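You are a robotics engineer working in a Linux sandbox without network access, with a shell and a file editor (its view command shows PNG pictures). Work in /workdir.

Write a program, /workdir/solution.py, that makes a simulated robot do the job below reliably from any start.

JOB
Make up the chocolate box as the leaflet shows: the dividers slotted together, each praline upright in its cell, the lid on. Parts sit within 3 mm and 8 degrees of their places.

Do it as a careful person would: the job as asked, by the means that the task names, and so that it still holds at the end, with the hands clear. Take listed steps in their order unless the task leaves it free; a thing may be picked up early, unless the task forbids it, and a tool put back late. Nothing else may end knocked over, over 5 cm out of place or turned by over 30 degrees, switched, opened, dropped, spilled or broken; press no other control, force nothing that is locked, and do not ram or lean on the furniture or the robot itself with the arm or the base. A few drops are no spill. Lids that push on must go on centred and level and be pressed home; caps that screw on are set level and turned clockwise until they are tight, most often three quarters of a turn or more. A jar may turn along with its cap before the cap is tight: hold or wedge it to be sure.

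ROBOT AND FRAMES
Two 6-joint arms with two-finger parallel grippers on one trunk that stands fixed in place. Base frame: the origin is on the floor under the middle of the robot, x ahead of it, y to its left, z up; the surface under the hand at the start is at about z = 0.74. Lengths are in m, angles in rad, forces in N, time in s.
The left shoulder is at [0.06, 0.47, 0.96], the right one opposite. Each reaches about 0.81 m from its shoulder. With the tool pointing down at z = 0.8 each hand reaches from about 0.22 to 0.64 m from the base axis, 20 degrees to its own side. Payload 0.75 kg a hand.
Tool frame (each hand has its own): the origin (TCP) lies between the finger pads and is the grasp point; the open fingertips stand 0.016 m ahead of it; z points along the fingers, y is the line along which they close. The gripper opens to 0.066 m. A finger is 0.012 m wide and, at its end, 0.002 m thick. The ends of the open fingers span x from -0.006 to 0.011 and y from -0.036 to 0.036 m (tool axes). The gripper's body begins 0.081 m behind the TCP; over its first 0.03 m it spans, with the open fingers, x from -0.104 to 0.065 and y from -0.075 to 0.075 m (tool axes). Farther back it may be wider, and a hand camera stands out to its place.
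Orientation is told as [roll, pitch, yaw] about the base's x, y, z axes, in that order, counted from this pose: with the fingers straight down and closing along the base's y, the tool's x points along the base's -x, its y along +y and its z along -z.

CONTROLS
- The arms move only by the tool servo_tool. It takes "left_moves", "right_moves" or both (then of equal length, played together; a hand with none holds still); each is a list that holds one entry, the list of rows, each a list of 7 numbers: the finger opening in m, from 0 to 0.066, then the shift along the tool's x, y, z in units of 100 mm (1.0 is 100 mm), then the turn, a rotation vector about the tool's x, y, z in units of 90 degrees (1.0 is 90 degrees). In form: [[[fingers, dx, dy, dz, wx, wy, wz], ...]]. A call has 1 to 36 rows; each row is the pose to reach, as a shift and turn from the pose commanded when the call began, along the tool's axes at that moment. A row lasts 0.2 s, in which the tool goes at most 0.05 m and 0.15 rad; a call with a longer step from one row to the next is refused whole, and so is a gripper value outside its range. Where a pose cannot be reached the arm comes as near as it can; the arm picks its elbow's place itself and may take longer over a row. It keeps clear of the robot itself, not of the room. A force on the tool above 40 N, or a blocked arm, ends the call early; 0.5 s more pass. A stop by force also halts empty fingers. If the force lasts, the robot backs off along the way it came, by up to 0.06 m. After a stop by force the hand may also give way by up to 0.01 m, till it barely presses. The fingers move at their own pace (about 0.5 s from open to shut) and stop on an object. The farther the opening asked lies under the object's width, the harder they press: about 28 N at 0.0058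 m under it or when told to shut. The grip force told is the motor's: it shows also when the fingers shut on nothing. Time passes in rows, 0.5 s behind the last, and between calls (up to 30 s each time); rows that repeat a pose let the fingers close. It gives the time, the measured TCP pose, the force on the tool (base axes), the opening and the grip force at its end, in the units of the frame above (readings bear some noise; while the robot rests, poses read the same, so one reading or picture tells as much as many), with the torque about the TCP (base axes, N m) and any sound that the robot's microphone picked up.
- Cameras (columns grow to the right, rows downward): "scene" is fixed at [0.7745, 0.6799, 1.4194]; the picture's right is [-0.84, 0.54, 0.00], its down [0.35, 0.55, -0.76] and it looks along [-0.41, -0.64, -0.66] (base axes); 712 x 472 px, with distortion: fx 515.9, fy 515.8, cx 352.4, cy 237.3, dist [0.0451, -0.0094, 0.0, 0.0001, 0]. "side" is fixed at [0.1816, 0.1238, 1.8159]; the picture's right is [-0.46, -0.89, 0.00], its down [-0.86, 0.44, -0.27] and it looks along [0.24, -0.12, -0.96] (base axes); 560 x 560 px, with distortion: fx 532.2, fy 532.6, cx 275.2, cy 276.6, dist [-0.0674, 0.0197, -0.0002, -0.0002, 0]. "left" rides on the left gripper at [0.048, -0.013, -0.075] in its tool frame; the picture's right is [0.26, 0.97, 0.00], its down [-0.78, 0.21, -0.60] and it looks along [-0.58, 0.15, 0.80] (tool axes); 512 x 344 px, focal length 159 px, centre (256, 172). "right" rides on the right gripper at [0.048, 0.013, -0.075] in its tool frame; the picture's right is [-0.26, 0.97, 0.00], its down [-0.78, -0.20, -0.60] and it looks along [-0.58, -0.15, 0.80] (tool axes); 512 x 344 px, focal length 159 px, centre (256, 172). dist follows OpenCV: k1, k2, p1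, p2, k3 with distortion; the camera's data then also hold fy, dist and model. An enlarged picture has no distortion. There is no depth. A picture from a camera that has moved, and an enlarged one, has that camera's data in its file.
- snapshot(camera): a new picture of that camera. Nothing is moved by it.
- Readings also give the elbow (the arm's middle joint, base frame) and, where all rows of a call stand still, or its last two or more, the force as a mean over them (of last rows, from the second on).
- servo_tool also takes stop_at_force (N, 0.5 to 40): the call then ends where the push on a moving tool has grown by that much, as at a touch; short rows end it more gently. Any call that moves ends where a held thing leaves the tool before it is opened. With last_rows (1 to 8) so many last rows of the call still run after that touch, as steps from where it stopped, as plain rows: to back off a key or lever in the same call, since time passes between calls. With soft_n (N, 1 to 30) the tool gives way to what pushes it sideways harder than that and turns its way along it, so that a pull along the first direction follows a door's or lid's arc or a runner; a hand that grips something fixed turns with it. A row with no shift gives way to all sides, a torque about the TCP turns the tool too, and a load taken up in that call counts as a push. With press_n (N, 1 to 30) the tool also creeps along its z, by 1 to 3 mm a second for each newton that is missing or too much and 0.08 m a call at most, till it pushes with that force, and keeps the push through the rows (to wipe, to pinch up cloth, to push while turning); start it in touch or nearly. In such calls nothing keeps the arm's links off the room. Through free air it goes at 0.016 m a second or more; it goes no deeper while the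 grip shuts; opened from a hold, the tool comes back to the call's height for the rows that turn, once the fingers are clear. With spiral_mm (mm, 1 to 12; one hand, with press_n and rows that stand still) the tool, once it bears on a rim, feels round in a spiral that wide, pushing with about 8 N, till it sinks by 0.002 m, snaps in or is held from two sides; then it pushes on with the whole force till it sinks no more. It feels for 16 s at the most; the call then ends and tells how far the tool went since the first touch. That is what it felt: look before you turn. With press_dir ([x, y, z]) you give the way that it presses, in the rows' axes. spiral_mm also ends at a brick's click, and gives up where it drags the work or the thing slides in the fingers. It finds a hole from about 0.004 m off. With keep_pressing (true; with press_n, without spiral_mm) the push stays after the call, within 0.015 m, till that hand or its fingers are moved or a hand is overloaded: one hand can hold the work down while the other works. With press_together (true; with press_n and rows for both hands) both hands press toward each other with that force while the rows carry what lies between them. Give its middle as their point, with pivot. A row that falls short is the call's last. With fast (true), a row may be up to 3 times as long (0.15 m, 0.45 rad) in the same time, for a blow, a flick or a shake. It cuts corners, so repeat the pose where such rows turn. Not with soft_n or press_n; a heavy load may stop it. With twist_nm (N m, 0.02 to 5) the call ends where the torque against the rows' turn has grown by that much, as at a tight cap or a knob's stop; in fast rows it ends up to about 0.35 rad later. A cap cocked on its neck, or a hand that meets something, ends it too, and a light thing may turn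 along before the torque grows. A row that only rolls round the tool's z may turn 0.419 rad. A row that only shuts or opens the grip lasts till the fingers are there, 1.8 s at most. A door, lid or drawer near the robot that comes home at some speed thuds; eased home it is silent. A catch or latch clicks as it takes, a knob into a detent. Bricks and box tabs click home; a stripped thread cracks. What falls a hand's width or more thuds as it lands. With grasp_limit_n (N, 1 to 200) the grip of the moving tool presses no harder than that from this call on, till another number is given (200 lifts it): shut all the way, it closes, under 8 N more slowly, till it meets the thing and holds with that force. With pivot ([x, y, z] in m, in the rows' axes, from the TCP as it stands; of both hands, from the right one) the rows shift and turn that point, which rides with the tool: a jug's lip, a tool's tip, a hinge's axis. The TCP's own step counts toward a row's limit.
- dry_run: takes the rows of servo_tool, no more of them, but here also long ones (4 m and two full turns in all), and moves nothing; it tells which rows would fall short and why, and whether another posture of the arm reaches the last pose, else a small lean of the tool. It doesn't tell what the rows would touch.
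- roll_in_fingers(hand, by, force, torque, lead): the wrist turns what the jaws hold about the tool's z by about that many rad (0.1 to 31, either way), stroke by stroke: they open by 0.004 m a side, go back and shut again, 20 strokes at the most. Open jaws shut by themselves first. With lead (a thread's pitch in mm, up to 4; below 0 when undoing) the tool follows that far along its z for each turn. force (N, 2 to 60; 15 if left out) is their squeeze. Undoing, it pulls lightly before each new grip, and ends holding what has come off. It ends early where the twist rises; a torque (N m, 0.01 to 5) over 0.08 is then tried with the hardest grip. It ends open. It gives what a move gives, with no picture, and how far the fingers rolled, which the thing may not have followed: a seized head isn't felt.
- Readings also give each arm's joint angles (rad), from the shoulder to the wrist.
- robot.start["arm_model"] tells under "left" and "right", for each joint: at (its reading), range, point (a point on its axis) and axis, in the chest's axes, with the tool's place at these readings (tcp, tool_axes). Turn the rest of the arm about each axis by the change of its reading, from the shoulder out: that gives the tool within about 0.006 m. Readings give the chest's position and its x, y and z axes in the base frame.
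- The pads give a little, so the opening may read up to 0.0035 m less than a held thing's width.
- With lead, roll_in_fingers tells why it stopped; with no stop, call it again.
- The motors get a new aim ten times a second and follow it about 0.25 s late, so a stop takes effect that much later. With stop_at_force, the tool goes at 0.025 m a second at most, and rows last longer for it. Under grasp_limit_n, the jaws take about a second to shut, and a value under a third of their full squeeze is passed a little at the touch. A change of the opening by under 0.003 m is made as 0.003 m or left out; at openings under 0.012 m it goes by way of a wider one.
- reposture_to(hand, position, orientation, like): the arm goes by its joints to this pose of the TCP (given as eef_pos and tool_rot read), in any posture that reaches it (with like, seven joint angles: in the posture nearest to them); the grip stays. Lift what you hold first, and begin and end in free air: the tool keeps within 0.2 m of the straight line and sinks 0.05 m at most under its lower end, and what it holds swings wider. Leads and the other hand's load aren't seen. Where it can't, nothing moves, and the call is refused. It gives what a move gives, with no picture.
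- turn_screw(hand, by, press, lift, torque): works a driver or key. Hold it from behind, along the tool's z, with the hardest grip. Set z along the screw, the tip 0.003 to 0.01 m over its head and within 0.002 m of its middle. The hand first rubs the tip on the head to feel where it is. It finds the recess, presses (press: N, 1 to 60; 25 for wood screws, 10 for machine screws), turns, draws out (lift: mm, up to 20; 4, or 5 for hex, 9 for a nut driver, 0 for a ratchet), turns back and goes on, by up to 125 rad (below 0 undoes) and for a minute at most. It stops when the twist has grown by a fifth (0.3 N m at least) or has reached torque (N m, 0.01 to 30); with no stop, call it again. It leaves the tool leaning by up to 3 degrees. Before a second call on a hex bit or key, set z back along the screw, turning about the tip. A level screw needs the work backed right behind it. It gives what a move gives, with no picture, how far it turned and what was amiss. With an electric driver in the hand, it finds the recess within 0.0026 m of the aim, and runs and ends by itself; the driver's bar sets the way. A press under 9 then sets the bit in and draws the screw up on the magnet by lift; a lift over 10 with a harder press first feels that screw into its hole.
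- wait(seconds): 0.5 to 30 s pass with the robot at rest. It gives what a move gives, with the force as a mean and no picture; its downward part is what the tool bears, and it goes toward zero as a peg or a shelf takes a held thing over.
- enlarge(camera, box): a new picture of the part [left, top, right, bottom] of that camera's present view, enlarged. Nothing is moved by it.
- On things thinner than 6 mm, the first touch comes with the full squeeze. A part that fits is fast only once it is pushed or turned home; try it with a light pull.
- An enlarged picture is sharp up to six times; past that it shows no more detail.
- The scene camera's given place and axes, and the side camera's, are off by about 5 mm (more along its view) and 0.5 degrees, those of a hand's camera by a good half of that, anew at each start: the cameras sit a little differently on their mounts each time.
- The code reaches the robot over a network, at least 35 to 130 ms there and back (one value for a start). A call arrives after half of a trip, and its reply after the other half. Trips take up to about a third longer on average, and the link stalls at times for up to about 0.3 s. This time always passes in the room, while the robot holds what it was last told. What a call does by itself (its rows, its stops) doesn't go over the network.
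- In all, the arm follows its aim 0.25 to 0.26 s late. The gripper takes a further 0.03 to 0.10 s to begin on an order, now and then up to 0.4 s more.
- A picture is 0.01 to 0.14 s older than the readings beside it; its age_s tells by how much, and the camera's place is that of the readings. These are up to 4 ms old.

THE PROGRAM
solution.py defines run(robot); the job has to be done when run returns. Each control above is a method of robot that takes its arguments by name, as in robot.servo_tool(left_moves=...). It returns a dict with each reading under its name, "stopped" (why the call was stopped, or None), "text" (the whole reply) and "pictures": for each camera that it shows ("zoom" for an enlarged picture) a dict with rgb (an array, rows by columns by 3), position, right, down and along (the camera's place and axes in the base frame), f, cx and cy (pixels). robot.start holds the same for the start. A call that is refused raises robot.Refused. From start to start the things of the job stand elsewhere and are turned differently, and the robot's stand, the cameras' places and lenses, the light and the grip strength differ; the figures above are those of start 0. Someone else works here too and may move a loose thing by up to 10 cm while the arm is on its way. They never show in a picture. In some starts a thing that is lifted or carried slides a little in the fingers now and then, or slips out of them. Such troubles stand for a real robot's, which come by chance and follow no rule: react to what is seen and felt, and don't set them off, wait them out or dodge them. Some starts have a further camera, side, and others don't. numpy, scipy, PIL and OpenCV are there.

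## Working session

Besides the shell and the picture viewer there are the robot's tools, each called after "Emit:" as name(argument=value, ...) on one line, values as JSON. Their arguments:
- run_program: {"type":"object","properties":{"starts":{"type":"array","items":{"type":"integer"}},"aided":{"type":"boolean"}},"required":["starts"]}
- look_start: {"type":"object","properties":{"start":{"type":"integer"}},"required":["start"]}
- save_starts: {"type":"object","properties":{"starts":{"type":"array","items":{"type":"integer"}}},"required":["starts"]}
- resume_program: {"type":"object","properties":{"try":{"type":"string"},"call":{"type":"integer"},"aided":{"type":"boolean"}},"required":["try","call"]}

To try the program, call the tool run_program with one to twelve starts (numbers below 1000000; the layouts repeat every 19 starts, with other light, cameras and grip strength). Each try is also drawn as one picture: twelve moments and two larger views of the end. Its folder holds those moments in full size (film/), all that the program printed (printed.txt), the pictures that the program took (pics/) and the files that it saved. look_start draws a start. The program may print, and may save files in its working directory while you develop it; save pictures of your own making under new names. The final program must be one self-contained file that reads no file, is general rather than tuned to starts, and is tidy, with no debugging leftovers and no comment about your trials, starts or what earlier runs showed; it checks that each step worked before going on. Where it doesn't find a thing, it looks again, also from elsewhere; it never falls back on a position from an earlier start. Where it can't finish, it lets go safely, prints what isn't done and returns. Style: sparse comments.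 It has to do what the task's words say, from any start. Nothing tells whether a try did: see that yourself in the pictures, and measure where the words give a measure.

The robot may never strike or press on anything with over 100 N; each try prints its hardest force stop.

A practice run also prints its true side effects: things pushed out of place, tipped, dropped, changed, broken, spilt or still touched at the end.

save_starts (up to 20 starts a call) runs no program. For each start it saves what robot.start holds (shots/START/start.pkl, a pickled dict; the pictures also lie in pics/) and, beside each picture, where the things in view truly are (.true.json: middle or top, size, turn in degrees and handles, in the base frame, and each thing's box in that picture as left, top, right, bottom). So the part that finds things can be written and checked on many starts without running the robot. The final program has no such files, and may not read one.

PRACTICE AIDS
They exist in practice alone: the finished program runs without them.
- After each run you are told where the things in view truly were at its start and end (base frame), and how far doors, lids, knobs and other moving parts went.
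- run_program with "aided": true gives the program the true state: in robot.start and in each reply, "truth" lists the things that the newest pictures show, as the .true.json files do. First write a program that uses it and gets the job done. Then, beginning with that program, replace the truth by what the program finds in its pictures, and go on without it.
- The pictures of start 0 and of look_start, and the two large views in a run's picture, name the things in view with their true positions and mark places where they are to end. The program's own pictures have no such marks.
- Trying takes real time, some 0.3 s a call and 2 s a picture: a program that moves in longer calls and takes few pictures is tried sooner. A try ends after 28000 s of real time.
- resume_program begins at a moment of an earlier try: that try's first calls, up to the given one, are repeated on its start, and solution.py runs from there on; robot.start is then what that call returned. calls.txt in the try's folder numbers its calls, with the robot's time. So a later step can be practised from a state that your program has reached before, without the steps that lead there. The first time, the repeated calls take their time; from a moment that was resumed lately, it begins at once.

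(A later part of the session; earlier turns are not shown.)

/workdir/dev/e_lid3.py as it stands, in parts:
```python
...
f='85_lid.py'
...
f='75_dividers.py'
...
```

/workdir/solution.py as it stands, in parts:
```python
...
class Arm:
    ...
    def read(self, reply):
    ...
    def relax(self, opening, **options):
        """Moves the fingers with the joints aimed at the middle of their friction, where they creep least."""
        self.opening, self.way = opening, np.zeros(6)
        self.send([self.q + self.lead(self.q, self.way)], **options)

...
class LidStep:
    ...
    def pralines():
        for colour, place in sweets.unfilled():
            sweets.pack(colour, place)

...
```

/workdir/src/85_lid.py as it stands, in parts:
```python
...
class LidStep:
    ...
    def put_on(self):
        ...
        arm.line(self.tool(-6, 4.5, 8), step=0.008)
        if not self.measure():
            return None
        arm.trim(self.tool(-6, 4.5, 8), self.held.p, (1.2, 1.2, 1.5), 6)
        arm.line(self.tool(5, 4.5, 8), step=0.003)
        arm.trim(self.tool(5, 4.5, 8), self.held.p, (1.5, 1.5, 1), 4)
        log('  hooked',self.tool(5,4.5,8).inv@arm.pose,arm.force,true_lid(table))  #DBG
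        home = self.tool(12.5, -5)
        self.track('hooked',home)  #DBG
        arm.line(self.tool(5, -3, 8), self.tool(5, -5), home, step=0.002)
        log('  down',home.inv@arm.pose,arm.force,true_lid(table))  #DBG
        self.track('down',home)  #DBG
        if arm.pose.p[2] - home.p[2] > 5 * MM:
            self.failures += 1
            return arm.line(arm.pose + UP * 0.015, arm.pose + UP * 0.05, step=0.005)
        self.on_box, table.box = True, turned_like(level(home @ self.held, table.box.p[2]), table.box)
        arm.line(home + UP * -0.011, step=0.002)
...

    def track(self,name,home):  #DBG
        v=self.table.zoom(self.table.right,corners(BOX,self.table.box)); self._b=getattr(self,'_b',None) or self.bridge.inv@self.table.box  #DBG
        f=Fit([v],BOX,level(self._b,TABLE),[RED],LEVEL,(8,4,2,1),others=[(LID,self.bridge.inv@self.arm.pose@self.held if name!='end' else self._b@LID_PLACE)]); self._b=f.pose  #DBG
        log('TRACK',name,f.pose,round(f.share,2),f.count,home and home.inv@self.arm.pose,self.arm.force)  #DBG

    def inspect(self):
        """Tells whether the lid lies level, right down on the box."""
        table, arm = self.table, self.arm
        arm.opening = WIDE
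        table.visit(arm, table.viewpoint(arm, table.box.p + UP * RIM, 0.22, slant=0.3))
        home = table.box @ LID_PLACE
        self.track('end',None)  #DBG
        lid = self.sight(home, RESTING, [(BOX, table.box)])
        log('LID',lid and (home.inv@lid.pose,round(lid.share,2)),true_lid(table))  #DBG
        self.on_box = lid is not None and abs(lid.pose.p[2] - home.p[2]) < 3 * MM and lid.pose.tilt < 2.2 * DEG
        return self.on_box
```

```bash
cd /workdir && ls runs/063_start296/pics | grep png | tail -24 | tr '\n' ' '; python3 - <<'E'
import cv2,glob,numpy as np
fs=sorted(glob.glob('runs/063_start296/pics/*.png'))
k=[i for i,f in enumerate(fs) if f.endswith('_left.png')][-1]
ims=[cv2.imread(f) for f in fs[k-2:k]]+[cv2.imread(fs[-1]),cv2.imread(fs[-2])]
cv2.imwrite('v/a.png',np.vstack([np.hstack([cv2.resize(i,(640,430)) for i in ims[:2]]),np.hstack([cv2.resize(i,(640,430)) for i in ims[2:]])]))
E
grep -n "STEP\|STOP\|stand_up\|PICK_OUT\|MAKE_ROOM\|NUDGE\|STRAY\|FISH\|ON TOP\|blocked" runs/063_start287/log.txt | cut -c1-170
```

```text
577_zoom.png 578_zoom.png 580_zoom.png 581_zoom.png 583_zoom.png 584_zoom.png 587_zoom.png 588_zoom.png 591_zoom.png 592_zoom.png 595_left.png 597_zoom.png 600_zoom.png 608_zoom.png 609_zoom.png 611_zoom.png 612_zoom.png 614_zoom.png 616_zoom.png 619_zoom.png 621_zoom.png 623_zoom.png 627_zoom.png 628_zoom.png 3:STEP finding the box 1.3
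64:STEP finding the parts 87.7
68:STEP finding the pralines 105.5
83:STEP bringing the box within reach 255.7
91:STEP the long divider 310.5
127:STEP short divider 1 358.6
159:STEP short divider 2 411.2
191:STEP short divider 3 461.1
223:STEP the pralines 502.0
290:STOP right stopped in row 14 (right hand): the held thing left the tool; the commanded pose is now the measured one [1.  1.7 1.6] 650.9 <[313.4  -1.9 823.8] [-150.2  
323:STRAY [239, 241] [(4, [62.0, 24.0, 36.0], 30, 0.47, 0.66), (4, [61.0, 23.0, 35.0], 8, 0.42, 0.67)] ('TRUE', None)
328:  FISH 30 29.0 28.8 [61.99 23.65 33.54] [ 0.18 -0.14 -0.7 ] [ 11.5 -21.1  -4.5]
368:STEP checking the filling 1042.6
398:  NUDGE 1 [-60.  20.] [ 1.39 -1.21  0.  ] -45 5.5 24.4 21.1 0.1 [ 0.41 -0.44  6.06] 24.0 0.1
421:STEP the lid 1168.1
```

View /workdir/v/a.png

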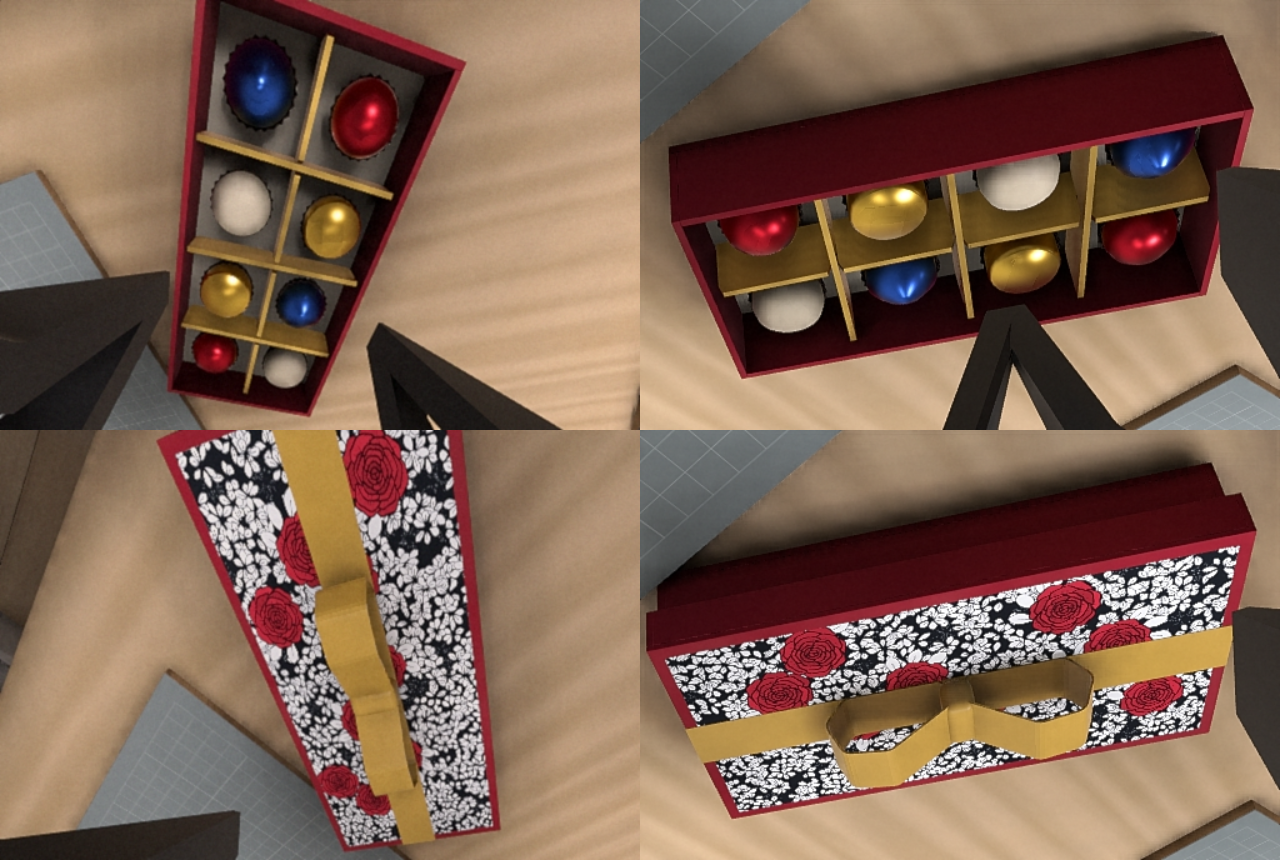

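```bash
cd /workdir && python3 - <<'E'
import re
p='src/85_lid.py'; s=open(p).read()
i=s.index("\n    def track(self,name,home):"); j=s.index("\n    def inspect(self):")
s=s[:i]+s[j:]
s=''.join(l for l in s.splitlines(True) if 'self.track(' not in l)
open(p,'w').write(s)
E
python3 build.py final && diff final_v5.py solution.py; cat src/10_geom.py src/50_find.py
```

```text
2367 lines
2291c2291
<         arm.line(home + UP * MM, step=0.004)
---
>         arm.relax(0)
2322c2322
<         for tolerance in np.array([2.1, 2.1, 2.1, 2.4, 2.7, 3]) * MM:
---
>         for tolerance in np.array([1.8, 1.8, 2, 2.2, 2.5, 3]) * MM:
"""Makes up the chocolate box: dividers, pralines, lid."""
import re
from collections import Counter
from contextlib import suppress
from copy import copy
from functools import cache, partial
from itertools import combinations, product

import cv2
import numpy as np
from scipy.optimize import least_squares
from scipy.spatial import ConvexHull
from scipy.spatial.transform import Rotation

MM = 1e-3
DEG = np.pi / 180
UP = np.array([0.0, 0.0, 1.0])


class Trouble(Exception):
    """A step did not work out."""


class Stopped(Trouble):
    """A move ended early; the hand has backed off."""


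# ---------------------------------------------------------------- geometry

def turn(vector):
    return cv2.Rodrigues(np.array(vector, float))[0]


def turn_of(R):
    return Rotation.from_matrix(R).as_rotvec()


def about_z(angle):
    return turn([0, 0, angle])


def wrap(angle, period=2 * np.pi):
    return (angle + period / 2) % period - period / 2


def norm(v):
    return float(np.linalg.norm(v))


def heading(v):
    return float(np.arctan2(v[1], v[0]))


def pointing_down(yaw, lean=0.0):
    """Tool axes that face along yaw, with the fingers leaning forward by lean."""
    return about_z(yaw) @ turn([0, -lean, 0]) @ np.diag([-1.0, 1.0, -1.0])


class Pose:
    def __init__(self, p=(0, 0, 0), R=np.eye(3)):
        self.p, self.R = np.array(p, float), np.array(R, float)

    def __matmul__(self, other):
        if isinstance(other, Pose):
            return Pose(self.p + self.R @ other.p, self.R @ other.R)
        return np.asarray(other, float) @ self.R.T + self.p

    def __add__(self, shift):
        return Pose(self.p + shift, self.R)

    @property
    def inv(self):
        return Pose(-self.R.T @ self.p, self.R.T)

    @property
    def yaw(self):
        return heading(self.R[:, 0])

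    @property
    def tilt(self):
        return float(np.arccos(np.clip(self.R[2, 2], -1, 1)))

    @property
    def vector(self):
        return np.r_[self.p, turn_of(self.R)]


def moved(vector):
    return Pose(vector[:3], turn(vector[3:]))


def flat(x, y, z, yaw):
    return Pose([x, y, z], about_z(yaw))


# ---------------------------------------------------------------- finding things on the table

CELL = 2 * MM
GRID = np.dstack(np.meshgrid(np.arange(0.16, 0.78, CELL), np.arange(-0.68, 0.76, CELL), indexing="ij"))
STANDING = (0.02, 0.02, 0.5 * MM, 0.003, 0.003, 0.2)
FREE = (0.02, 0.02, 0.02, 0.08, 0.08, 0.2)


def rectified(view, z):
    """The picture as seen from above at height z, and how much each cell of it counts."""
    points = np.dstack([GRID, np.full(GRID.shape[:2], z)])
    pixels, depth = view.project(points), view.depth(points)
    steep = (view.pose.p[2] - z) / np.linalg.norm(points - view.pose.p, axis=-1)
    detail = np.minimum(view.f * CELL / np.maximum(depth, 0.05), 1.5)
    return view.colours(pixels), view.shows(pixels) * (depth > 0.05) * (steep > 0.4) * detail ** 2 * steep ** 3


def overhead(views, z, *measures):
    totals, weights = np.zeros((len(measures), *GRID.shape[:2])), 1e-3
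    for view in views:
        rgb, weight = rectified(view, z)
        for total, measure in zip(totals, measures):
            total += weight * (measure(rgb) if callable(measure) else likeness(rgb, measure))
        weights = weights + weight
    return (totals / weights).astype(np.float32)


def footprint(pose, length, width):
    local = (GRID - pose.p[:2]) @ pose.R[:2, :2]
    return (np.abs(local) < np.array([length, width]) * MM / 2).all(-1)


def matches(score, z, count, apart, yaws=np.arange(0, 180, 5) * DEG):
    """Best places of a pattern; score gets a function that averages a map over a zone of the pattern."""
    x, y = np.meshgrid(*[np.arange(-55, 56) * CELL / MM] * 2, indexing="ij")
    best, best_yaw = np.full(GRID.shape[:2], -9.0), np.zeros(GRID.shape[:2])
    for yaw in yaws:
        u, v = np.abs(x * np.cos(yaw) + y * np.sin(yaw)), np.abs(y * np.cos(yaw) - x * np.sin(yaw))

        def mean(layer, zone):
            mask = zone(u, v).astype(np.float32)
            return cv2.filter2D(layer, -1, mask / mask.sum(), borderType=cv2.BORDER_CONSTANT)

        mean.yaw = yaw
        value = score(mean)
        best_yaw[value > best] = yaw
        best = np.maximum(best, value)
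    found = []
    for _ in range(count):
        at = np.unravel_index(best.argmax(), best.shape)
        found.append((float(best[at]), flat(*GRID[at], z, best_yaw[at])))
        best[np.linalg.norm(GRID - GRID[at], axis=-1) < apart] = -9
    return found


def border(length, width, inner, outer):
    def zone(u, v):
        beyond = np.maximum(u - length / 2, v - width / 2)
        return (beyond > inner) & (beyond < outer)
    return zone


def box_candidates(views, packed=False):
    red, gold = overhead(views, TABLE + RIM / 2, RED, GOLD)

    def score(mean):
        value = mean(red, border(163, 83, -5, 3)) - mean(red, border(163, 83, 15, 25))
        return value if packed else value - mean(red + gold, lambda u, v: (u < 55) & (v < 15))

    return [pose for value, pose in matches(score, TABLE, 3, 0.06) if value > 0.2]


def lid_candidates(views):
    """The best ribbon with red roses beside it."""
    red, gold = overhead(views, BOARD + LID_HEIGHT, RED, GOLD)
    gold = ramp(gold, 0.1, 0.4)

    def beside(u, v):
        return (u < 84) & (v > 16) & (v < 44)

    def score(mean):
        ribbon, beyond = mean(gold, lambda u, v: (u < 84) & (v < 8)), mean(gold, lambda u, v: (abs(u - 94) < 8) & (v < 8))
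        return (ribbon - 0.3 * beyond - 2 * mean(gold, beside)) * ramp(mean(red, beside), 0.01, 0.04)

    return [pose for value, pose in matches(score, BOARD, 1, 0) if value > 0.45]


def divider_candidates(views, length, clear):
    gold, mat = overhead(views, BOARD + DIVIDER_HEIGHT - MM, GOLD, MAT)
    gold = ramp(gold, 0.04, 0.2) * clear

    def beside(u, v):
        return (u < length / 2) & (v > 15) & (v < 22)

    def score(mean):
        def strip(low, high):
            return mean(gold, lambda u, v: (u >= low) & (u < high) & (v < 2.1))

        along = np.min([strip(k * length / 6, (k + 1) * length / 6) for k in range(3)], 0)
        return (along - strip(length / 2 + 3, length / 2 + 13) - mean(gold, beside)) * ramp(mean(mat, beside), 0.1, 0.4)

    log('div',[(round(v,2),(p.p[:2]*1e3).astype(int).tolist()) for v,p in matches(score, BOARD, 2 if length>100 else 5, 0.04, np.arange(0, 180, 3) * DEG)])  #DBG
    return [pose for value, pose in matches(score, BOARD, 3, 0.04, np.arange(0, 180, 3) * DEG) if value > 0.55]


def oddness(rgb):
    """How much a place differs from the ground around it."""
    ground = cv2.medianBlur(rgb.astype(np.uint8), 31) + 12.0
    change = np.log((rgb + 12.0) / ground)
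    tint = np.linalg.norm(change - change.mean(-1, keepdims=True), axis=-1)
    return np.maximum.reduce([ramp(tint, 0.15, 0.3), ramp(change.mean(-1), -0.45, -0.75), ramp(change[..., 2], 0.1, 0.3)])


def praline_candidates(views, clear):
    odd = overhead(views, TABLE + 0.018, oddness)[0]

    def score(mean):
        disc, ring = mean(odd, lambda u, v: np.hypot(u, v) < 12), mean(odd, lambda u, v: np.abs(np.hypot(u, v) - 21) < 2)
        return (disc - 1.5 * ring) * clear

    return [pose.p for value, pose in matches(score, TABLE + 0.014, 14, 0.022, [0]) if value > 0.3]


def ground_marks(views):
    """Where the mats lie, and what the leaflet covers: it is lighter and less yellow than the wood around it."""
    grey, green, blue = overhead(views, BOARD, MAT, lambda rgb: rgb[..., 1], lambda rgb: rgb[..., 2])
    wood = ((grey < 0.1) & (green > 30) & (GRID[..., 0] > 0.35)).astype(np.float32)
    blur = partial(cv2.GaussianBlur, ksize=(0, 0), sigmaX=35)
    green, blue = (light * blur(wood) / (blur(wood * light) + 1e-6) for light in (green, blue))
    paper = cv2.morphologyEx(((green > 1.08) & (blue > 1.1 * green)).astype(np.uint8), cv2.MORPH_OPEN, np.ones((3, 3)))
    _, labels, sizes, _ = cv2.connectedComponentsWithStats(paper * (GRID[..., 0] > 0.56))
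    leaflet = (labels > 0) & (sizes[labels, cv2.CC_STAT_WIDTH] * CELL > 0.15) & np.isin(labels, labels[GRID[..., 0] > 0.68])
    mats = cv2.morphologyEx((grey > 0.5).astype(np.uint8), cv2.MORPH_OPEN, np.ones((7, 7))) > 0
    return mats, np.maximum.accumulate(leaflet)


def table_front(views):
    """How far each place lies behind the table's front edge."""
    colours = np.log(np.dstack(overhead(views, TABLE, *[lambda rgb, k=k: rgb[..., k] for k in range(3)])) + 12)
    jump = np.linalg.norm(colours[3:] - colours[:-3], axis=-1)
    columns = np.flatnonzero(np.abs(GRID[0, :, 1]) < 0.6)
    slopes, rows = np.arange(-4, 5) * 0.01, np.arange(10, 100)
    shifts = np.round(slopes[:, None] * GRID[0, columns, 1] / CELL).astype(int)
    score = np.percentile(jump[np.maximum(rows[:, None, None] + shifts, 0), columns], 35, axis=-1)
    last = np.flatnonzero(score.max(1) > 0.3 * score.max())[-1]
    score[:max(last - 3, 0)] = 0
    row, slope = np.unravel_index(score.argmax(), score.shape)
    return GRID[..., 0] - GRID[rows[row] + 2, 0, 0] - slopes[slope] * GRID[..., 1]
```

```bash
cd /workdir && python3 - <<'E'
p='src/85_lid.py'; s=open(p).read()
a="        arm.relax(0)\n"
assert s.count(a)==1
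s=s.replace(a,"        # Easing off on the spot keeps the box from being jerked under the pralines.\n"+a)
open(p,'w').write(s)
E
python3 build.py final && awk 'length>125' solution.py; grep -n "DBG\|keep(\|dump(\|open(\|pickle" solution.py; cp solution.py final_v6.py; cp -r src src_v20; grep -n "#" solution.py
```

```text
2368 lines
28:# ---------------------------------------------------------------- geometry
96:# ---------------------------------------------------------------- pictures and model fitting
309:# ---------------------------------------------------------------- the things (mm; origin in the middle of the underside)
367:# A praline's origin is the middle of its cup's rim.
403:# ---------------------------------------------------------------- arms
647:# ---------------------------------------------------------------- finding things on the table
885:# ---------------------------------------------------------------- the robot at its table
1003:                # The last round shows that the box has not been moved meanwhile.
1073:# ---------------------------------------------------------------- what stands where; the box
1107:    # ------------------------------------------------------------ finding
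1231:    # ------------------------------------------------------------ the box
1369:# ---------------------------------------------------------------- dividers
1569:                # Pressing on from higher up, where the slots have not met, would topple the long divider.
1642:# ---------------------------------------------------------------- pralines
1644:# As the leaflet shows it: the box's x runs to the right, and the far row comes first.
1695:    # ------------------------------------------------------------ looking
1770:    # ------------------------------------------------------------ taking
1813:    # ------------------------------------------------------------ standing up
1884:    # ------------------------------------------------------------ packing
2012:    # ------------------------------------------------------------ after a slip
2083:    # ------------------------------------------------------------ centring, with the left hand
2118:# ---------------------------------------------------------------- the lid
2291:        # Easing off on the spot keeps the box from being jerked under the pralines.
2307:# ---------------------------------------------------------------- the job
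```

Emit:
run_program(starts=[299,300,321,322,323,324,325,326,327,328,329,330])

```text
start 299: the program ran to its end; ended at 836 s after 667 calls; force stops 0; side effects: none; picture: runs/064_start299/film.png
truly, at the start (base frame, m): chocolate box middle [0.506, 0.0, 0.755], turned 168.0 degrees; long divider middle [0.562, 0.222, 0.756], turned -90.0 degrees; short divider middle [0.491, 0.301, 0.756], turned -90.0 degrees; short divider middle [0.492, 0.181, 0.756], turned -90.0 degrees; short divider middle [0.427, 0.171, 0.756], turned -90.0 degrees; red praline middle [0.3, -0.305, 0.754], turned 68.0 degrees; gold praline middle [0.547, -0.299, 0.756], turned 96.0 degrees; blue praline middle [0.496, -0.467, 0.757], turned -166.0 degrees; white praline middle [0.578, -0.218, 0.756], turned 145.0 degrees; blue praline middle [0.448, -0.289, 0.757], turned -24.0 degrees; white praline middle [0.461, -0.398, 0.756], turned 42.0 degrees; gold praline middle [0.301, -0.25, 0.753], turned -170.0 degrees; red praline middle [0.337, -0.193, 0.756], turned 91.0 degrees; chocolate box lid middle [0.411, 0.367, 0.765], turned 84.0 degrees; chocolate box parts board middle [0.459, -0.333, 0.743], turned -91.0 degrees; chocolate box parts board middle [0.447, 0.241, 0.746], turned -90.0 degrees
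truly, at the end (base frame, m): chocolate box middle [0.314, -0.002, 0.755], turned 90.0 degrees; long divider middle [0.314, -0.002, 0.753], turned -90.0 degrees; short divider middle [0.314, -0.002, 0.753], turned -179.0 degrees; short divider middle [0.314, 0.038, 0.753], turned 177.0 degrees; red praline middle [0.294, -0.062, 0.753], turned 113.0 degrees; gold praline middle [0.333, 0.019, 0.753], turned 125.0 degrees; blue praline middle [0.294, 0.057, 0.754], turned -121.0 degrees; white praline middle [0.294, 0.018, 0.753], turned -106.0 degrees; blue praline middle [0.333, -0.022, 0.754], turned -1.0 degrees; white praline middle [0.333, -0.061, 0.753], turned 71.0 degrees; gold praline middle [0.294, -0.023, 0.753], turned -124.0 degrees; red praline middle [0.333, 0.058, 0.753], turned 91.0 degrees; chocolate box lid middle [0.314, -0.002, 0.776], turned -90.0 degrees; chocolate box parts board middle [0.458, -0.333, 0.743], turned -91.0 degrees; chocolate box parts board middle [0.443, 0.242, 0.746], turned -90.0 degrees
The chocolate box is made up.

start 300: the program ran to its end; ended at 830 s after 732 calls; force stops 0; side effects: none; picture: runs/064_start300/film.png
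truly, at the start (base frame, m): chocolate box middle [0.475, 0.146, 0.755], turned -54.0 degrees; long divider middle [0.563, 0.42, 0.756], turned -90.0 degrees; short divider middle [0.493, 0.5, 0.756], turned -90.0 degrees; short divider middle [0.493, 0.38, 0.756], turned -90.0 degrees; short divider middle [0.428, 0.37, 0.756], turned -90.0 degrees; red praline middle [0.454, -0.141, 0.756], turned -175.0 degrees; gold praline middle [0.516, -0.061, 0.756], turned -81.0 degrees; blue praline middle [0.473, -0.265, 0.757], turned 0.0 degrees; white praline middle [0.429, -0.269, 0.756], turned -166.0 degrees; blue praline middle [0.345, -0.084, 0.757], turned -169.0 degrees; white praline middle [0.567, -0.067, 0.756], turned -76.0 degrees; gold praline middle [0.314, 0.015, 0.752], turned 179.0 degrees; red praline middle [0.411, 0.004, 0.754], turned -44.0 degrees; chocolate box lid middle [0.35, 0.44, 0.765], turned -90.0 degrees; chocolate box parts board middle [0.429, -0.145, 0.743], turned -91.0 degrees; chocolate box parts board middle [0.448, 0.44, 0.746], turned -90.0 degrees
truly, at the end (base frame, m): chocolate box middle [0.348, 0.095, 0.755], turned -44.0 degrees; long divider middle [0.348, 0.095, 0.753], turned -44.0 degrees; short divider middle [0.376, 0.067, 0.753], turned -135.0 degrees; short divider middle [0.347, 0.095, 0.754], turned 45.0 degrees; short divider middle [0.319, 0.123, 0.753], turned 46.0 degrees; red praline middle [0.319, 0.15, 0.753], turned -158.0 degrees; gold praline middle [0.348, 0.123, 0.753], turned -51.0 degrees; blue praline middle [0.376, 0.094, 0.754], turned 15.0 degrees; white praline middle [0.405, 0.067, 0.753], turned -135.0 degrees; white praline middle [0.32, 0.095, 0.753], turned -46.0 degrees; gold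 praline middle [0.349, 0.066, 0.753], turned 138.0 degrees; red praline middle [0.376, 0.038, 0.753], turned -120.0 degrees; chocolate box lid middle [0.348, 0.094, 0.776], turned -44.0 degrees; chocolate box parts board middle [0.451, 0.44, 0.746], turned -90.0 degrees; chocolate box parts board middle [0.429, -0.145, 0.743], turned -91.0 degrees
The chocolate box is made up.

start 321: the program ran to its end; ended at 710 s after 608 calls; force stops 0; side effects: none; picture: runs/064_start321/film.png
truly, at the start (base frame, m): chocolate box middle [0.468, 0.045, 0.755], turned -76.0 degrees; long divider middle [0.515, 0.274, 0.756], turned -90.0 degrees; short divider middle [0.444, 0.354, 0.756], turned -90.0 degrees; short divider middle [0.445, 0.234, 0.756], turned -90.0 degrees; short divider middle [0.381, 0.223, 0.756], turned -90.0 degrees; red praline middle [0.391, -0.405, 0.756], turned -91.0 degrees; gold praline middle [0.355, -0.149, 0.756], turned 134.0 degrees; blue praline middle [0.391, -0.323, 0.757], turned 24.0 degrees; white praline middle [0.269, -0.178, 0.756], turned -49.0 degrees; blue praline middle [0.501, -0.304, 0.757], turned -111.0 degrees; white praline middle [0.466, -0.378, 0.756], turned -84.0 degrees; gold praline middle [0.522, -0.177, 0.756], turned -111.0 degrees; red praline middle [0.454, -0.214, 0.756], turned -31.0 degrees; chocolate box lid middle [0.373, 0.399, 0.765], turned 83.0 degrees; chocolate box parts board middle [0.396, -0.278, 0.743], turned -93.0 degrees; chocolate box parts board middle [0.4, 0.293, 0.746], turned -90.0 degrees
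truly, at the end (base frame, m): chocolate box middle [0.294, 0.028, 0.755], turned -67.0 degrees; long divider middle [0.294, 0.027, 0.753], turned -68.0 degrees; short divider middle [0.31, -0.01, 0.753], turned 23.0 degrees; short divider middle [0.279, 0.064, 0.753], turned 22.0 degrees; short divider middle [0.294, 0.027, 0.753], turned 21.0 degrees; red praline middle [0.29, 0.09, 0.753], turned -23.0 degrees; gold praline middle [0.305, 0.054, 0.753], turned 157.0 degrees; blue praline middle [0.321, 0.016, 0.754], turned 61.0 degrees; white praline middle [0.336, -0.021, 0.753], turned -40.0 degrees; blue praline middle [0.253, 0.075, 0.754], turned -14.0 degrees; white praline middle [0.269, 0.038, 0.753], turned -33.0 degrees; gold praline middle [0.283, 0.001, 0.753], turned -118.0 degrees; red praline middle [0.298, -0.037, 0.753], turned 6.0 degrees; chocolate box lid middle [0.294, 0.028, 0.776], turned -67.0 degrees; chocolate box parts board middle [0.398, 0.294, 0.746], turned -90.0 degrees; chocolate box parts board middle [0.396, -0.278, 0.743], turned -93.0 degrees
The chocolate box is made up.

start 322: the program ran to its end; ended at 829 s after 733 calls; force stops 0; side effects: none; picture: runs/064_start322/film.png
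truly, at the start (base frame, m): chocolate box middle [0.489, 0.162, 0.755], turned 78.0 degrees; long divider middle [0.556, 0.43, 0.756], turned -89.0 degrees; short divider middle [0.485, 0.509, 0.756], turned -89.0 degrees; short divider middle [0.487, 0.389, 0.756], turned -89.0 degrees; short divider middle [0.422, 0.378, 0.756], turned -89.0 degrees; red praline middle [0.383, -0.045, 0.756], turned 37.0 degrees; gold praline middle [0.434, -0.232, 0.756], turned 74.0 degrees; blue praline middle [0.53, -0.025, 0.757], turned 117.0 degrees; white praline middle [0.469, -0.029, 0.756], turned -58.0 degrees; blue praline middle [0.322, 0.029, 0.75], turned -91.0 degrees; white praline middle [0.333, -0.275, 0.756], turned 135.0 degrees; gold praline middle [0.557, -0.154, 0.756], turned -17.0 degrees; red praline middle [0.443, 0.01, 0.75], turned 117.0 degrees; chocolate box lid middle [0.34, 0.374, 0.765], turned -101.0 degrees; chocolate box parts board middle [0.441, 0.448, 0.746], turned -89.0 degrees; chocolate box parts board middle [0.423, -0.144, 0.743], turned -91.0 degrees
truly, at the end (base frame, m): chocolate box middle [0.361, 0.085, 0.755], turned 150.0 degrees; long divider middle [0.361, 0.085, 0.753], turned -30.0 degrees; short divider middle [0.361, 0.085, 0.754], turned -121.0 degrees; short divider middle [0.396, 0.065, 0.753], turned 61.0 degrees; short divider middle [0.326, 0.105, 0.753], turned 58.0 degrees; red praline middle [0.32, 0.131, 0.753], turned 53.0 degrees; gold praline middle [0.354, 0.112, 0.753], turned 106.0 degrees; blue praline middle [0.389, 0.092, 0.754], turned 133.0 degrees; white praline middle [0.334, 0.078, 0.753], turned -44.0 degrees; blue praline middle [0.299, 0.097, 0.754], turned 90.0 degrees; white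 praline middle [0.422, 0.073, 0.753], turned 166.0 degrees; gold praline middle [0.369, 0.058, 0.753], turned 14.0 degrees; red praline middle [0.403, 0.038, 0.753], turned 88.0 degrees; chocolate box lid middle [0.36, 0.085, 0.776], turned -30.0 degrees; chocolate box parts board middle [0.444, 0.448, 0.746], turned -89.0 degrees; chocolate box parts board middle [0.423, -0.144, 0.743], turned -91.0 degrees
The chocolate box is made up.

start 323: the program ran to its end; ended at 715 s after 614 calls; force stops 0; side effects: none; picture: runs/064_start323/film.png
truly, at the start (base frame, m): chocolate box middle [0.457, 0.015, 0.755], turned -112.0 degrees; long divider middle [0.558, 0.287, 0.756], turned -102.0 degrees; short divider middle [0.507, 0.38, 0.756], turned -102.0 degrees; short divider middle [0.482, 0.263, 0.756], turned -102.0 degrees; short divider middle [0.416, 0.267, 0.756], turned -102.0 degrees; red praline middle [0.374, -0.179, 0.756], turned -118.0 degrees; gold praline middle [0.29, -0.151, 0.753], turned -178.0 degrees; blue praline middle [0.31, -0.217, 0.757], turned -153.0 degrees; white praline middle [0.507, -0.338, 0.756], turned 77.0 degrees; blue praline middle [0.583, -0.221, 0.757], turned -34.0 degrees; white praline middle [0.521, -0.279, 0.756], turned 93.0 degrees; gold praline middle [0.326, -0.328, 0.756], turned 179.0 degrees; red praline middle [0.418, -0.289, 0.756], turned 136.0 degrees; chocolate box lid middle [0.354, 0.351, 0.765], turned -102.0 degrees; chocolate box parts board middle [0.456, -0.265, 0.743], turned -77.0 degrees; chocolate box parts board middle [0.45, 0.331, 0.746], turned -102.0 degrees
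truly, at the end (base frame, m): chocolate box middle [0.315, 0.029, 0.755], turned -90.0 degrees; long divider middle [0.315, 0.029, 0.753], turned -90.0 degrees; short divider middle [0.315, 0.029, 0.754], turned 0.0 degrees; short divider middle [0.315, -0.011, 0.753], turned 180.0 degrees; short divider middle [0.315, 0.069, 0.753], turned -180.0 degrees; red praline middle [0.295, -0.03, 0.753], turned -119.0 degrees; gold praline middle [0.297, 0.009, 0.753], turned 136.0 degrees; blue praline middle [0.335, 0.009, 0.754], turned -153.0 degrees; white praline middle [0.335, -0.031, 0.753], turned 108.0 degrees; blue praline middle [0.294, 0.089, 0.754], turned 40.0 degrees; white praline middle [0.296, 0.048, 0.753], turned 106.0 degrees; gold praline middle [0.336, 0.049, 0.753], turned -167.0 degrees; red praline middle [0.336, 0.089, 0.753], turned 166.0 degrees; chocolate box lid middle [0.315, 0.03, 0.776], turned -90.0 degrees; chocolate box parts board middle [0.448, 0.331, 0.746], turned -102.0 degrees; chocolate box parts board middle [0.456, -0.265, 0.743], turned -77.0 degrees
The chocolate box is made up.

start 324: the program ran to its end; ended at 749 s after 686 calls; force stops 0; side effects: none; picture: runs/064_start324/film.png
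truly, at the start (base frame, m): chocolate box middle [0.522, 0.037, 0.755], turned 97.0 degrees; long divider middle [0.621, 0.271, 0.756], turned -90.0 degrees; short divider middle [0.551, 0.351, 0.756], turned -90.0 degrees; short divider middle [0.551, 0.231, 0.756], turned -90.0 degrees; short divider middle [0.486, 0.221, 0.756], turned -90.0 degrees; red praline middle [0.489, -0.145, 0.75], turned 105.0 degrees; gold praline middle [0.549, -0.206, 0.756], turned -149.0 degrees; blue praline middle [0.435, -0.294, 0.757], turned 80.0 degrees; white praline middle [0.358, -0.25, 0.756], turned 101.0 degrees; blue praline middle [0.5, -0.248, 0.757], turned 15.0 degrees; white praline middle [0.557, -0.425, 0.756], turned 144.0 degrees; gold praline middle [0.415, -0.351, 0.756], turned 154.0 degrees; red praline middle [0.41, -0.233, 0.756], turned 51.0 degrees; chocolate box lid middle [0.424, 0.406, 0.765], turned -96.0 degrees; chocolate box parts board middle [0.507, -0.302, 0.743], turned -89.0 degrees; chocolate box parts board middle [0.506, 0.291, 0.746], turned -90.0 degrees
truly, at the end (base frame, m): chocolate box middle [0.37, 0.043, 0.755], turned 90.0 degrees; long divider middle [0.371, 0.042, 0.753], turned -90.0 degrees; short divider middle [0.371, 0.003, 0.754], turned -179.0 degrees; short divider middle [0.37, 0.082, 0.753], turned -178.0 degrees; short divider middle [0.37, 0.042, 0.753], turned -180.0 degrees; red praline middle [0.351, -0.018, 0.753], turned 106.0 degrees; gold praline middle [0.351, 0.023, 0.753], turned -149.0 degrees; blue praline middle [0.389, 0.022, 0.754], turned 95.0 degrees; white praline middle [0.391, -0.018, 0.753], turned 117.0 degrees; blue praline middle [0.35, 0.102, 0.754], turned 106.0 degrees;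 white praline middle [0.351, 0.061, 0.753], turned -111.0 degrees; gold praline middle [0.391, 0.064, 0.753], turned -164.0 degrees; red praline middle [0.39, 0.101, 0.753], turned 96.0 degrees; chocolate box lid middle [0.371, 0.043, 0.776], turned -90.0 degrees; chocolate box parts board middle [0.507, -0.302, 0.743], turned -89.0 degrees; chocolate box parts board middle [0.505, 0.292, 0.746], turned -90.0 degrees
The chocolate box is made up.

start 325: the program ran to its end; ended at 776 s after 675 calls; force stops 0; side effects: none; picture: runs/064_start325/film.png
truly, at the start (base frame, m): chocolate box middle [0.465, 0.044, 0.755], turned -91.0 degrees; long divider middle [0.55, 0.292, 0.756], turned -90.0 degrees; short divider middle [0.48, 0.372, 0.756], turned -90.0 degrees; short divider middle [0.479, 0.252, 0.756], turned -90.0 degrees; short divider middle [0.414, 0.243, 0.756], turned -90.0 degrees; red praline middle [0.318, -0.335, 0.756], turned 123.0 degrees; gold praline middle [0.449, -0.388, 0.753], turned -113.0 degrees; blue praline middle [0.52, -0.281, 0.757], turned -40.0 degrees; white praline middle [0.332, -0.274, 0.756], turned 103.0 degrees; blue praline middle [0.396, -0.355, 0.757], turned -33.0 degrees; white praline middle [0.313, -0.232, 0.756], turned -174.0 degrees; gold praline middle [0.435, -0.196, 0.756], turned -34.0 degrees; red praline middle [0.586, -0.277, 0.756], turned 94.0 degrees; chocolate box lid middle [0.312, 0.249, 0.764], turned 93.0 degrees; chocolate box parts board middle [0.448, -0.24, 0.743], turned -90.0 degrees; chocolate box parts board middle [0.435, 0.313, 0.746], turned -90.0 degrees
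truly, at the end (base frame, m): chocolate box middle [0.312, 0.03, 0.755], turned -90.0 degrees; long divider middle [0.312, 0.031, 0.753], turned -90.0 degrees; short divider middle [0.312, 0.031, 0.754], turned -180.0 degrees; short divider middle [0.312, 0.071, 0.753], turned -180.0 degrees; short divider middle [0.313, -0.009, 0.753], turned 179.0 degrees; red praline middle [0.332, 0.09, 0.753], turned -176.0 degrees; gold praline middle [0.292, 0.01, 0.753], turned -152.0 degrees; blue praline middle [0.292, 0.091, 0.754], turned 36.0 degrees; white praline middle [0.333, -0.03, 0.753], turned 118.0 degrees; blue praline middle [0.331, 0.009, 0.754], turned -2.0 degrees; white praline middle [0.292, 0.052, 0.753], turned 168.0 degrees; gold praline middle [0.332, 0.05, 0.753], turned -19.0 degrees; red praline middle [0.293, -0.03, 0.753], turned 164.0 degrees; chocolate box lid middle [0.313, 0.03, 0.776], turned -90.0 degrees; chocolate box parts board middle [0.436, 0.313, 0.746], turned -90.0 degrees; chocolate box parts board middle [0.448, -0.24, 0.743], turned -90.0 degrees
Backing off: stopped in row 5 (right hand): the held thing left the tool.
The chocolate box is made up.

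start 326: the program ran to its end; ended at 895 s after 775 calls; force stops 0; side effects: none; picture: runs/064_start326/film.png
truly, at the start (base frame, m): chocolate box middle [0.515, 0.121, 0.755], turned 157.0 degrees; long divider middle [0.574, 0.383, 0.756], turned -86.0 degrees; short divider middle [0.499, 0.457, 0.756], turned -86.0 degrees; short divider middle [0.507, 0.338, 0.756], turned -86.0 degrees; short divider middle [0.443, 0.323, 0.756], turned -86.0 degrees; red praline middle [0.27, -0.236, 0.751], turned 93.0 degrees; gold praline middle [0.491, -0.261, 0.756], turned 99.0 degrees; blue praline middle [0.329, -0.06, 0.757], turned -134.0 degrees; white praline middle [0.466, -0.023, 0.75], turned -46.0 degrees; blue praline middle [0.56, -0.239, 0.757], turned 115.0 degrees; white praline middle [0.394, -0.108, 0.756], turned 106.0 degrees; gold praline middle [0.41, -0.236, 0.756], turned -143.0 degrees; red praline middle [0.367, -0.323, 0.756], turned 57.0 degrees; chocolate box lid middle [0.36, 0.387, 0.765], turned -86.0 degrees; chocolate box parts board middle [0.451, -0.199, 0.743], turned -95.0 degrees; chocolate box parts board middle [0.458, 0.394, 0.746], turned -86.0 degrees
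truly, at the end (base frame, m): chocolate box middle [0.363, 0.056, 0.755], turned 150.0 degrees; long divider middle [0.362, 0.056, 0.753], turned -30.0 degrees; short divider middle [0.362, 0.056, 0.753], turned 60.0 degrees; short divider middle [0.397, 0.036, 0.754], turned 61.0 degrees; short divider middle [0.328, 0.075, 0.753], turned 60.0 degrees; red praline middle [0.404, 0.008, 0.753], turned 73.0 degrees; gold praline middle [0.37, 0.028, 0.753], turned 131.0 degrees; blue praline middle [0.389, 0.062, 0.754], turned -133.0 degrees; white praline middle [0.335, 0.048, 0.753], turned -104.0 degrees; blue praline middle [0.3, 0.068, 0.754], turned 176.0 degrees; white praline middle [0.424, 0.043, 0.753], turned 107.0 degrees; gold praline middle [0.356, 0.083, 0.753], turned -112.0 degrees; red praline middle [0.32, 0.103, 0.753], turned 89.0 degrees; chocolate box lid middle [0.362, 0.055, 0.776], turned -30.0 degrees; chocolate box parts board middle [0.455, 0.394, 0.746], turned -86.0 degrees; chocolate box parts board middle [0.451, -0.199, 0.743], turned -95.0 degrees
The chocolate box is made up.

start 327: the program ran to its end; ended at 716 s after 655 calls; force stops 0; side effects: none; picture: runs/064_start327/film.png
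truly, at the start (base frame, m): chocolate box middle [0.498, 0.15, 0.755], turned 138.0 degrees; long divider middle [0.539, 0.391, 0.756], turned -93.0 degrees; short divider middle [0.473, 0.474, 0.756], turned -93.0 degrees; short divider middle [0.467, 0.355, 0.756], turned -93.0 degrees; short divider middle [0.402, 0.348, 0.756], turned -93.0 degrees; red praline middle [0.33, -0.011, 0.756], turned 171.0 degrees; gold praline middle [0.404, -0.213, 0.756], turned -50.0 degrees; blue praline middle [0.594, -0.225, 0.757], turned 154.0 degrees; white praline middle [0.414, -0.277, 0.756], turned -54.0 degrees; blue praline middle [0.459, -0.209, 0.757], turned -151.0 degrees; white praline middle [0.39, -0.005, 0.756], turned 64.0 degrees; gold praline middle [0.595, -0.165, 0.756], turned 29.0 degrees; red praline middle [0.544, -0.14, 0.756], turned 108.0 degrees; chocolate box lid middle [0.363, 0.488, 0.765], turned -28.0 degrees; chocolate box parts board middle [0.459, -0.148, 0.743], turned -97.0 degrees; chocolate box parts board middle [0.425, 0.417, 0.746], turned -93.0 degrees
truly, at the end (base frame, m): chocolate box middle [0.388, 0.082, 0.755], turned 150.0 degrees; long divider middle [0.388, 0.082, 0.753], turned -29.0 degrees; short divider middle [0.388, 0.082, 0.753], turned -120.0 degrees; short divider middle [0.423, 0.063, 0.753], turned 60.0 degrees; short divider middle [0.353, 0.101, 0.753], turned 60.0 degrees; red praline middle [0.346, 0.129, 0.753], turned -174.0 degrees; gold praline middle [0.381, 0.109, 0.753], turned -5.0 degrees; blue praline middle [0.327, 0.094, 0.754], turned -152.0 degrees; white praline middle [0.451, 0.07, 0.753], turned -24.0 degrees; blue praline middle [0.416, 0.09, 0.754], turned -135.0 degrees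; white praline middle [0.361, 0.075, 0.753], turned 65.0 degrees; gold praline middle [0.395, 0.055, 0.753], turned 59.0 degrees; red praline middle [0.429, 0.035, 0.753], turned 124.0 degrees; chocolate box lid middle [0.387, 0.082, 0.776], turned -30.0 degrees; chocolate box parts board middle [0.425, 0.417, 0.746], turned -93.0 degrees; chocolate box parts board middle [0.459, -0.148, 0.743], turned -97.0 degrees
The chocolate box is made up.

start 328: the program ran to its end; ended at 882 s after 716 calls; force stops 0; side effects: none; picture: runs/064_start328/film.png
truly, at the start (base frame, m): chocolate box middle [0.491, 0.096, 0.755], turned -26.0 degrees; long divider middle [0.571, 0.342, 0.756], turned -87.0 degrees; short divider middle [0.497, 0.417, 0.756], turned -87.0 degrees; short divider middle [0.504, 0.298, 0.756], turned -87.0 degrees; short divider middle [0.44, 0.284, 0.756], turned -87.0 degrees; red praline middle [0.36, -0.317, 0.756], turned -16.0 degrees; gold praline middle [0.561, -0.235, 0.756], turned -120.0 degrees; blue praline middle [0.465, -0.129, 0.757], turned 67.0 degrees; white praline middle [0.597, -0.032, 0.75], turned 165.0 degrees; blue praline middle [0.448, -0.336, 0.757], turned 11.0 degrees; white praline middle [0.573, -0.172, 0.756], turned 21.0 degrees; gold praline middle [0.467, -0.278, 0.756], turned -116.0 degrees; red praline middle [0.3, -0.324, 0.756], turned -123.0 degrees; chocolate box lid middle [0.374, 0.418, 0.765], turned -174.0 degrees; chocolate box parts board middle [0.443, -0.208, 0.743], turned -91.0 degrees; chocolate box parts board middle [0.455, 0.355, 0.746], turned -87.0 degrees
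truly, at the end (base frame, m): chocolate box middle [0.314, 0.021, 0.755], turned -89.0 degrees; long divider middle [0.314, 0.021, 0.753], turned -89.0 degrees; short divider middle [0.314, 0.021, 0.753], turned 178.0 degrees; short divider middle [0.313, 0.061, 0.753], turned -179.0 degrees; red praline middle [0.296, -0.04, 0.753], turned 0.0 degrees; gold praline middle [0.295, 0.0, 0.753], turned -98.0 degrees; blue praline middle [0.294, 0.08, 0.754], turned 128.0 degrees; white praline middle [0.294, 0.04, 0.753], turned 32.0 degrees; blue praline middle [0.334, -0.001, 0.754], turned 42.0 degrees; white praline middle [0.335, -0.04, 0.753], turned 51.0 degrees; gold praline middle [0.335, 0.04, 0.753], turned -101.0 degrees; red praline middle [0.334, 0.079, 0.753], turned -75.0 degrees; chocolate box lid middle [0.314, 0.021, 0.776], turned -89.0 degrees; chocolate box parts board middle [0.456, 0.355, 0.746], turned -86.0 degrees; chocolate box parts board middle [0.443, -0.208, 0.743], turned -91.0 degrees
Backing off: stopped in row 3 (right hand): the held thing left the tool.
The chocolate box is made up.

start 329: the program ran to its end; ended at 872 s after 723 calls; force stops 0; side effects: none; picture: runs/064_start329/film.png
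truly, at the start (base frame, m): chocolate box middle [0.502, 0.14, 0.755], turned -114.0 degrees; long divider middle [0.613, 0.37, 0.756], turned -90.0 degrees; short divider middle [0.543, 0.45, 0.756], turned -90.0 degrees; short divider middle [0.543, 0.33, 0.756], turned -90.0 degrees; short divider middle [0.478, 0.32, 0.756], turned -90.0 degrees; red praline middle [0.537, -0.17, 0.756], turned 89.0 degrees; gold praline middle [0.356, -0.039, 0.753], turned -109.0 degrees; blue praline middle [0.339, -0.269, 0.755], turned 108.0 degrees; white praline middle [0.6, -0.213, 0.756], turned -158.0 degrees; blue praline middle [0.362, -0.186, 0.757], turned -68.0 degrees; white praline middle [0.46, -0.158, 0.756], turned -105.0 degrees; gold praline middle [0.659, -0.154, 0.753], turned 170.0 degrees; red praline middle [0.483, -0.337, 0.754], turned -6.0 degrees; chocolate box lid middle [0.399, 0.379, 0.765], turned 91.0 degrees; chocolate box parts board middle [0.498, 0.39, 0.746], turned -90.0 degrees; chocolate box parts board middle [0.498, -0.19, 0.743], turned -90.0 degrees
truly, at the end (base frame, m): chocolate box middle [0.409, 0.07, 0.755], turned -31.0 degrees; long divider middle [0.409, 0.071, 0.753], turned -30.0 degrees; short divider middle [0.409, 0.07, 0.753], turned 60.0 degrees; short divider middle [0.444, 0.05, 0.753], turned 59.0 degrees; short divider middle [0.375, 0.091, 0.754], turned 58.0 degrees; red praline middle [0.368, 0.117, 0.753], turned 134.0 degrees; gold praline middle [0.417, 0.043, 0.753], turned -121.0 degrees; blue praline middle [0.348, 0.083, 0.754], turned -169.0 degrees; white praline middle [0.382, 0.064, 0.753], turned -129.0 degrees; blue praline middle [0.437, 0.077, 0.754], turned -39.0 degrees; white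 praline middle [0.471, 0.057, 0.753], turned -105.0 degrees; gold praline middle [0.402, 0.098, 0.753], turned -152.0 degrees; red praline middle [0.45, 0.021, 0.753], turned -54.0 degrees; chocolate box lid middle [0.408, 0.07, 0.776], turned -31.0 degrees; chocolate box parts board middle [0.499, 0.391, 0.746], turned -90.0 degrees; chocolate box parts board middle [0.498, -0.19, 0.743], turned -90.0 degrees
The chocolate box is made up.

start 330: the program ran to its end; ended at 946 s after 725 calls; force stops 0; side effects: none; picture: runs/064_start330/film.png
truly, at the start (base frame, m): chocolate box middle [0.497, 0.159, 0.755], turned -170.0 degrees; long divider middle [0.563, 0.4, 0.756], turned -89.0 degrees; short divider middle [0.492, 0.48, 0.756], turned -89.0 degrees; short divider middle [0.493, 0.36, 0.756], turned -89.0 degrees; short divider middle [0.428, 0.349, 0.756], turned -89.0 degrees; red praline middle [0.461, -0.217, 0.756], turned -42.0 degrees; gold praline middle [0.275, -0.088, 0.752], turned 93.0 degrees; blue praline middle [0.625, -0.021, 0.75], turned -8.0 degrees; white praline middle [0.558, -0.093, 0.756], turned 44.0 degrees; blue praline middle [0.404, -0.15, 0.757], turned -157.0 degrees; white praline middle [0.518, -0.24, 0.756], turned -8.0 degrees; gold praline middle [0.303, -0.133, 0.756], turned -149.0 degrees; red praline middle [0.486, -0.09, 0.756], turned -13.0 degrees; chocolate box lid middle [0.323, 0.502, 0.764], turned 88.0 degrees; chocolate box parts board middle [0.448, 0.419, 0.746], turned -89.0 degrees; chocolate box parts board middle [0.45, -0.163, 0.743], turned -87.0 degrees
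truly, at the end (base frame, m): chocolate box middle [0.366, 0.06, 0.755], turned -31.0 degrees; long divider middle [0.366, 0.06, 0.753], turned -31.0 degrees; short divider middle [0.366, 0.06, 0.754], turned -120.0 degrees; short divider middle [0.4, 0.039, 0.753], turned 59.0 degrees; short divider middle [0.331, 0.081, 0.753], turned 59.0 degrees; red praline middle [0.324, 0.109, 0.753], turned 0.0 degrees; gold praline middle [0.372, 0.033, 0.753], turned -159.0 degrees; blue praline middle [0.303, 0.074, 0.754], turned 45.0 degrees; white praline middle [0.338, 0.054, 0.753], turned 73.0 degrees; blue praline middle [0.393, 0.066, 0.754], turned -140.0 degrees; white praline middle [0.427, 0.046, 0.753], turned 6.0 degrees; gold praline middle [0.358, 0.087, 0.753], turned -166.0 degrees; red praline middle [0.407, 0.011, 0.753], turned -28.0 degrees; chocolate box lid middle [0.365, 0.059, 0.776], turned -31.0 degrees; chocolate box parts board middle [0.442, 0.424, 0.746], turned -88.0 degrees; chocolate box parts board middle [0.45, -0.163, 0.743], turned -87.0 degrees
The chocolate box is made up.
```

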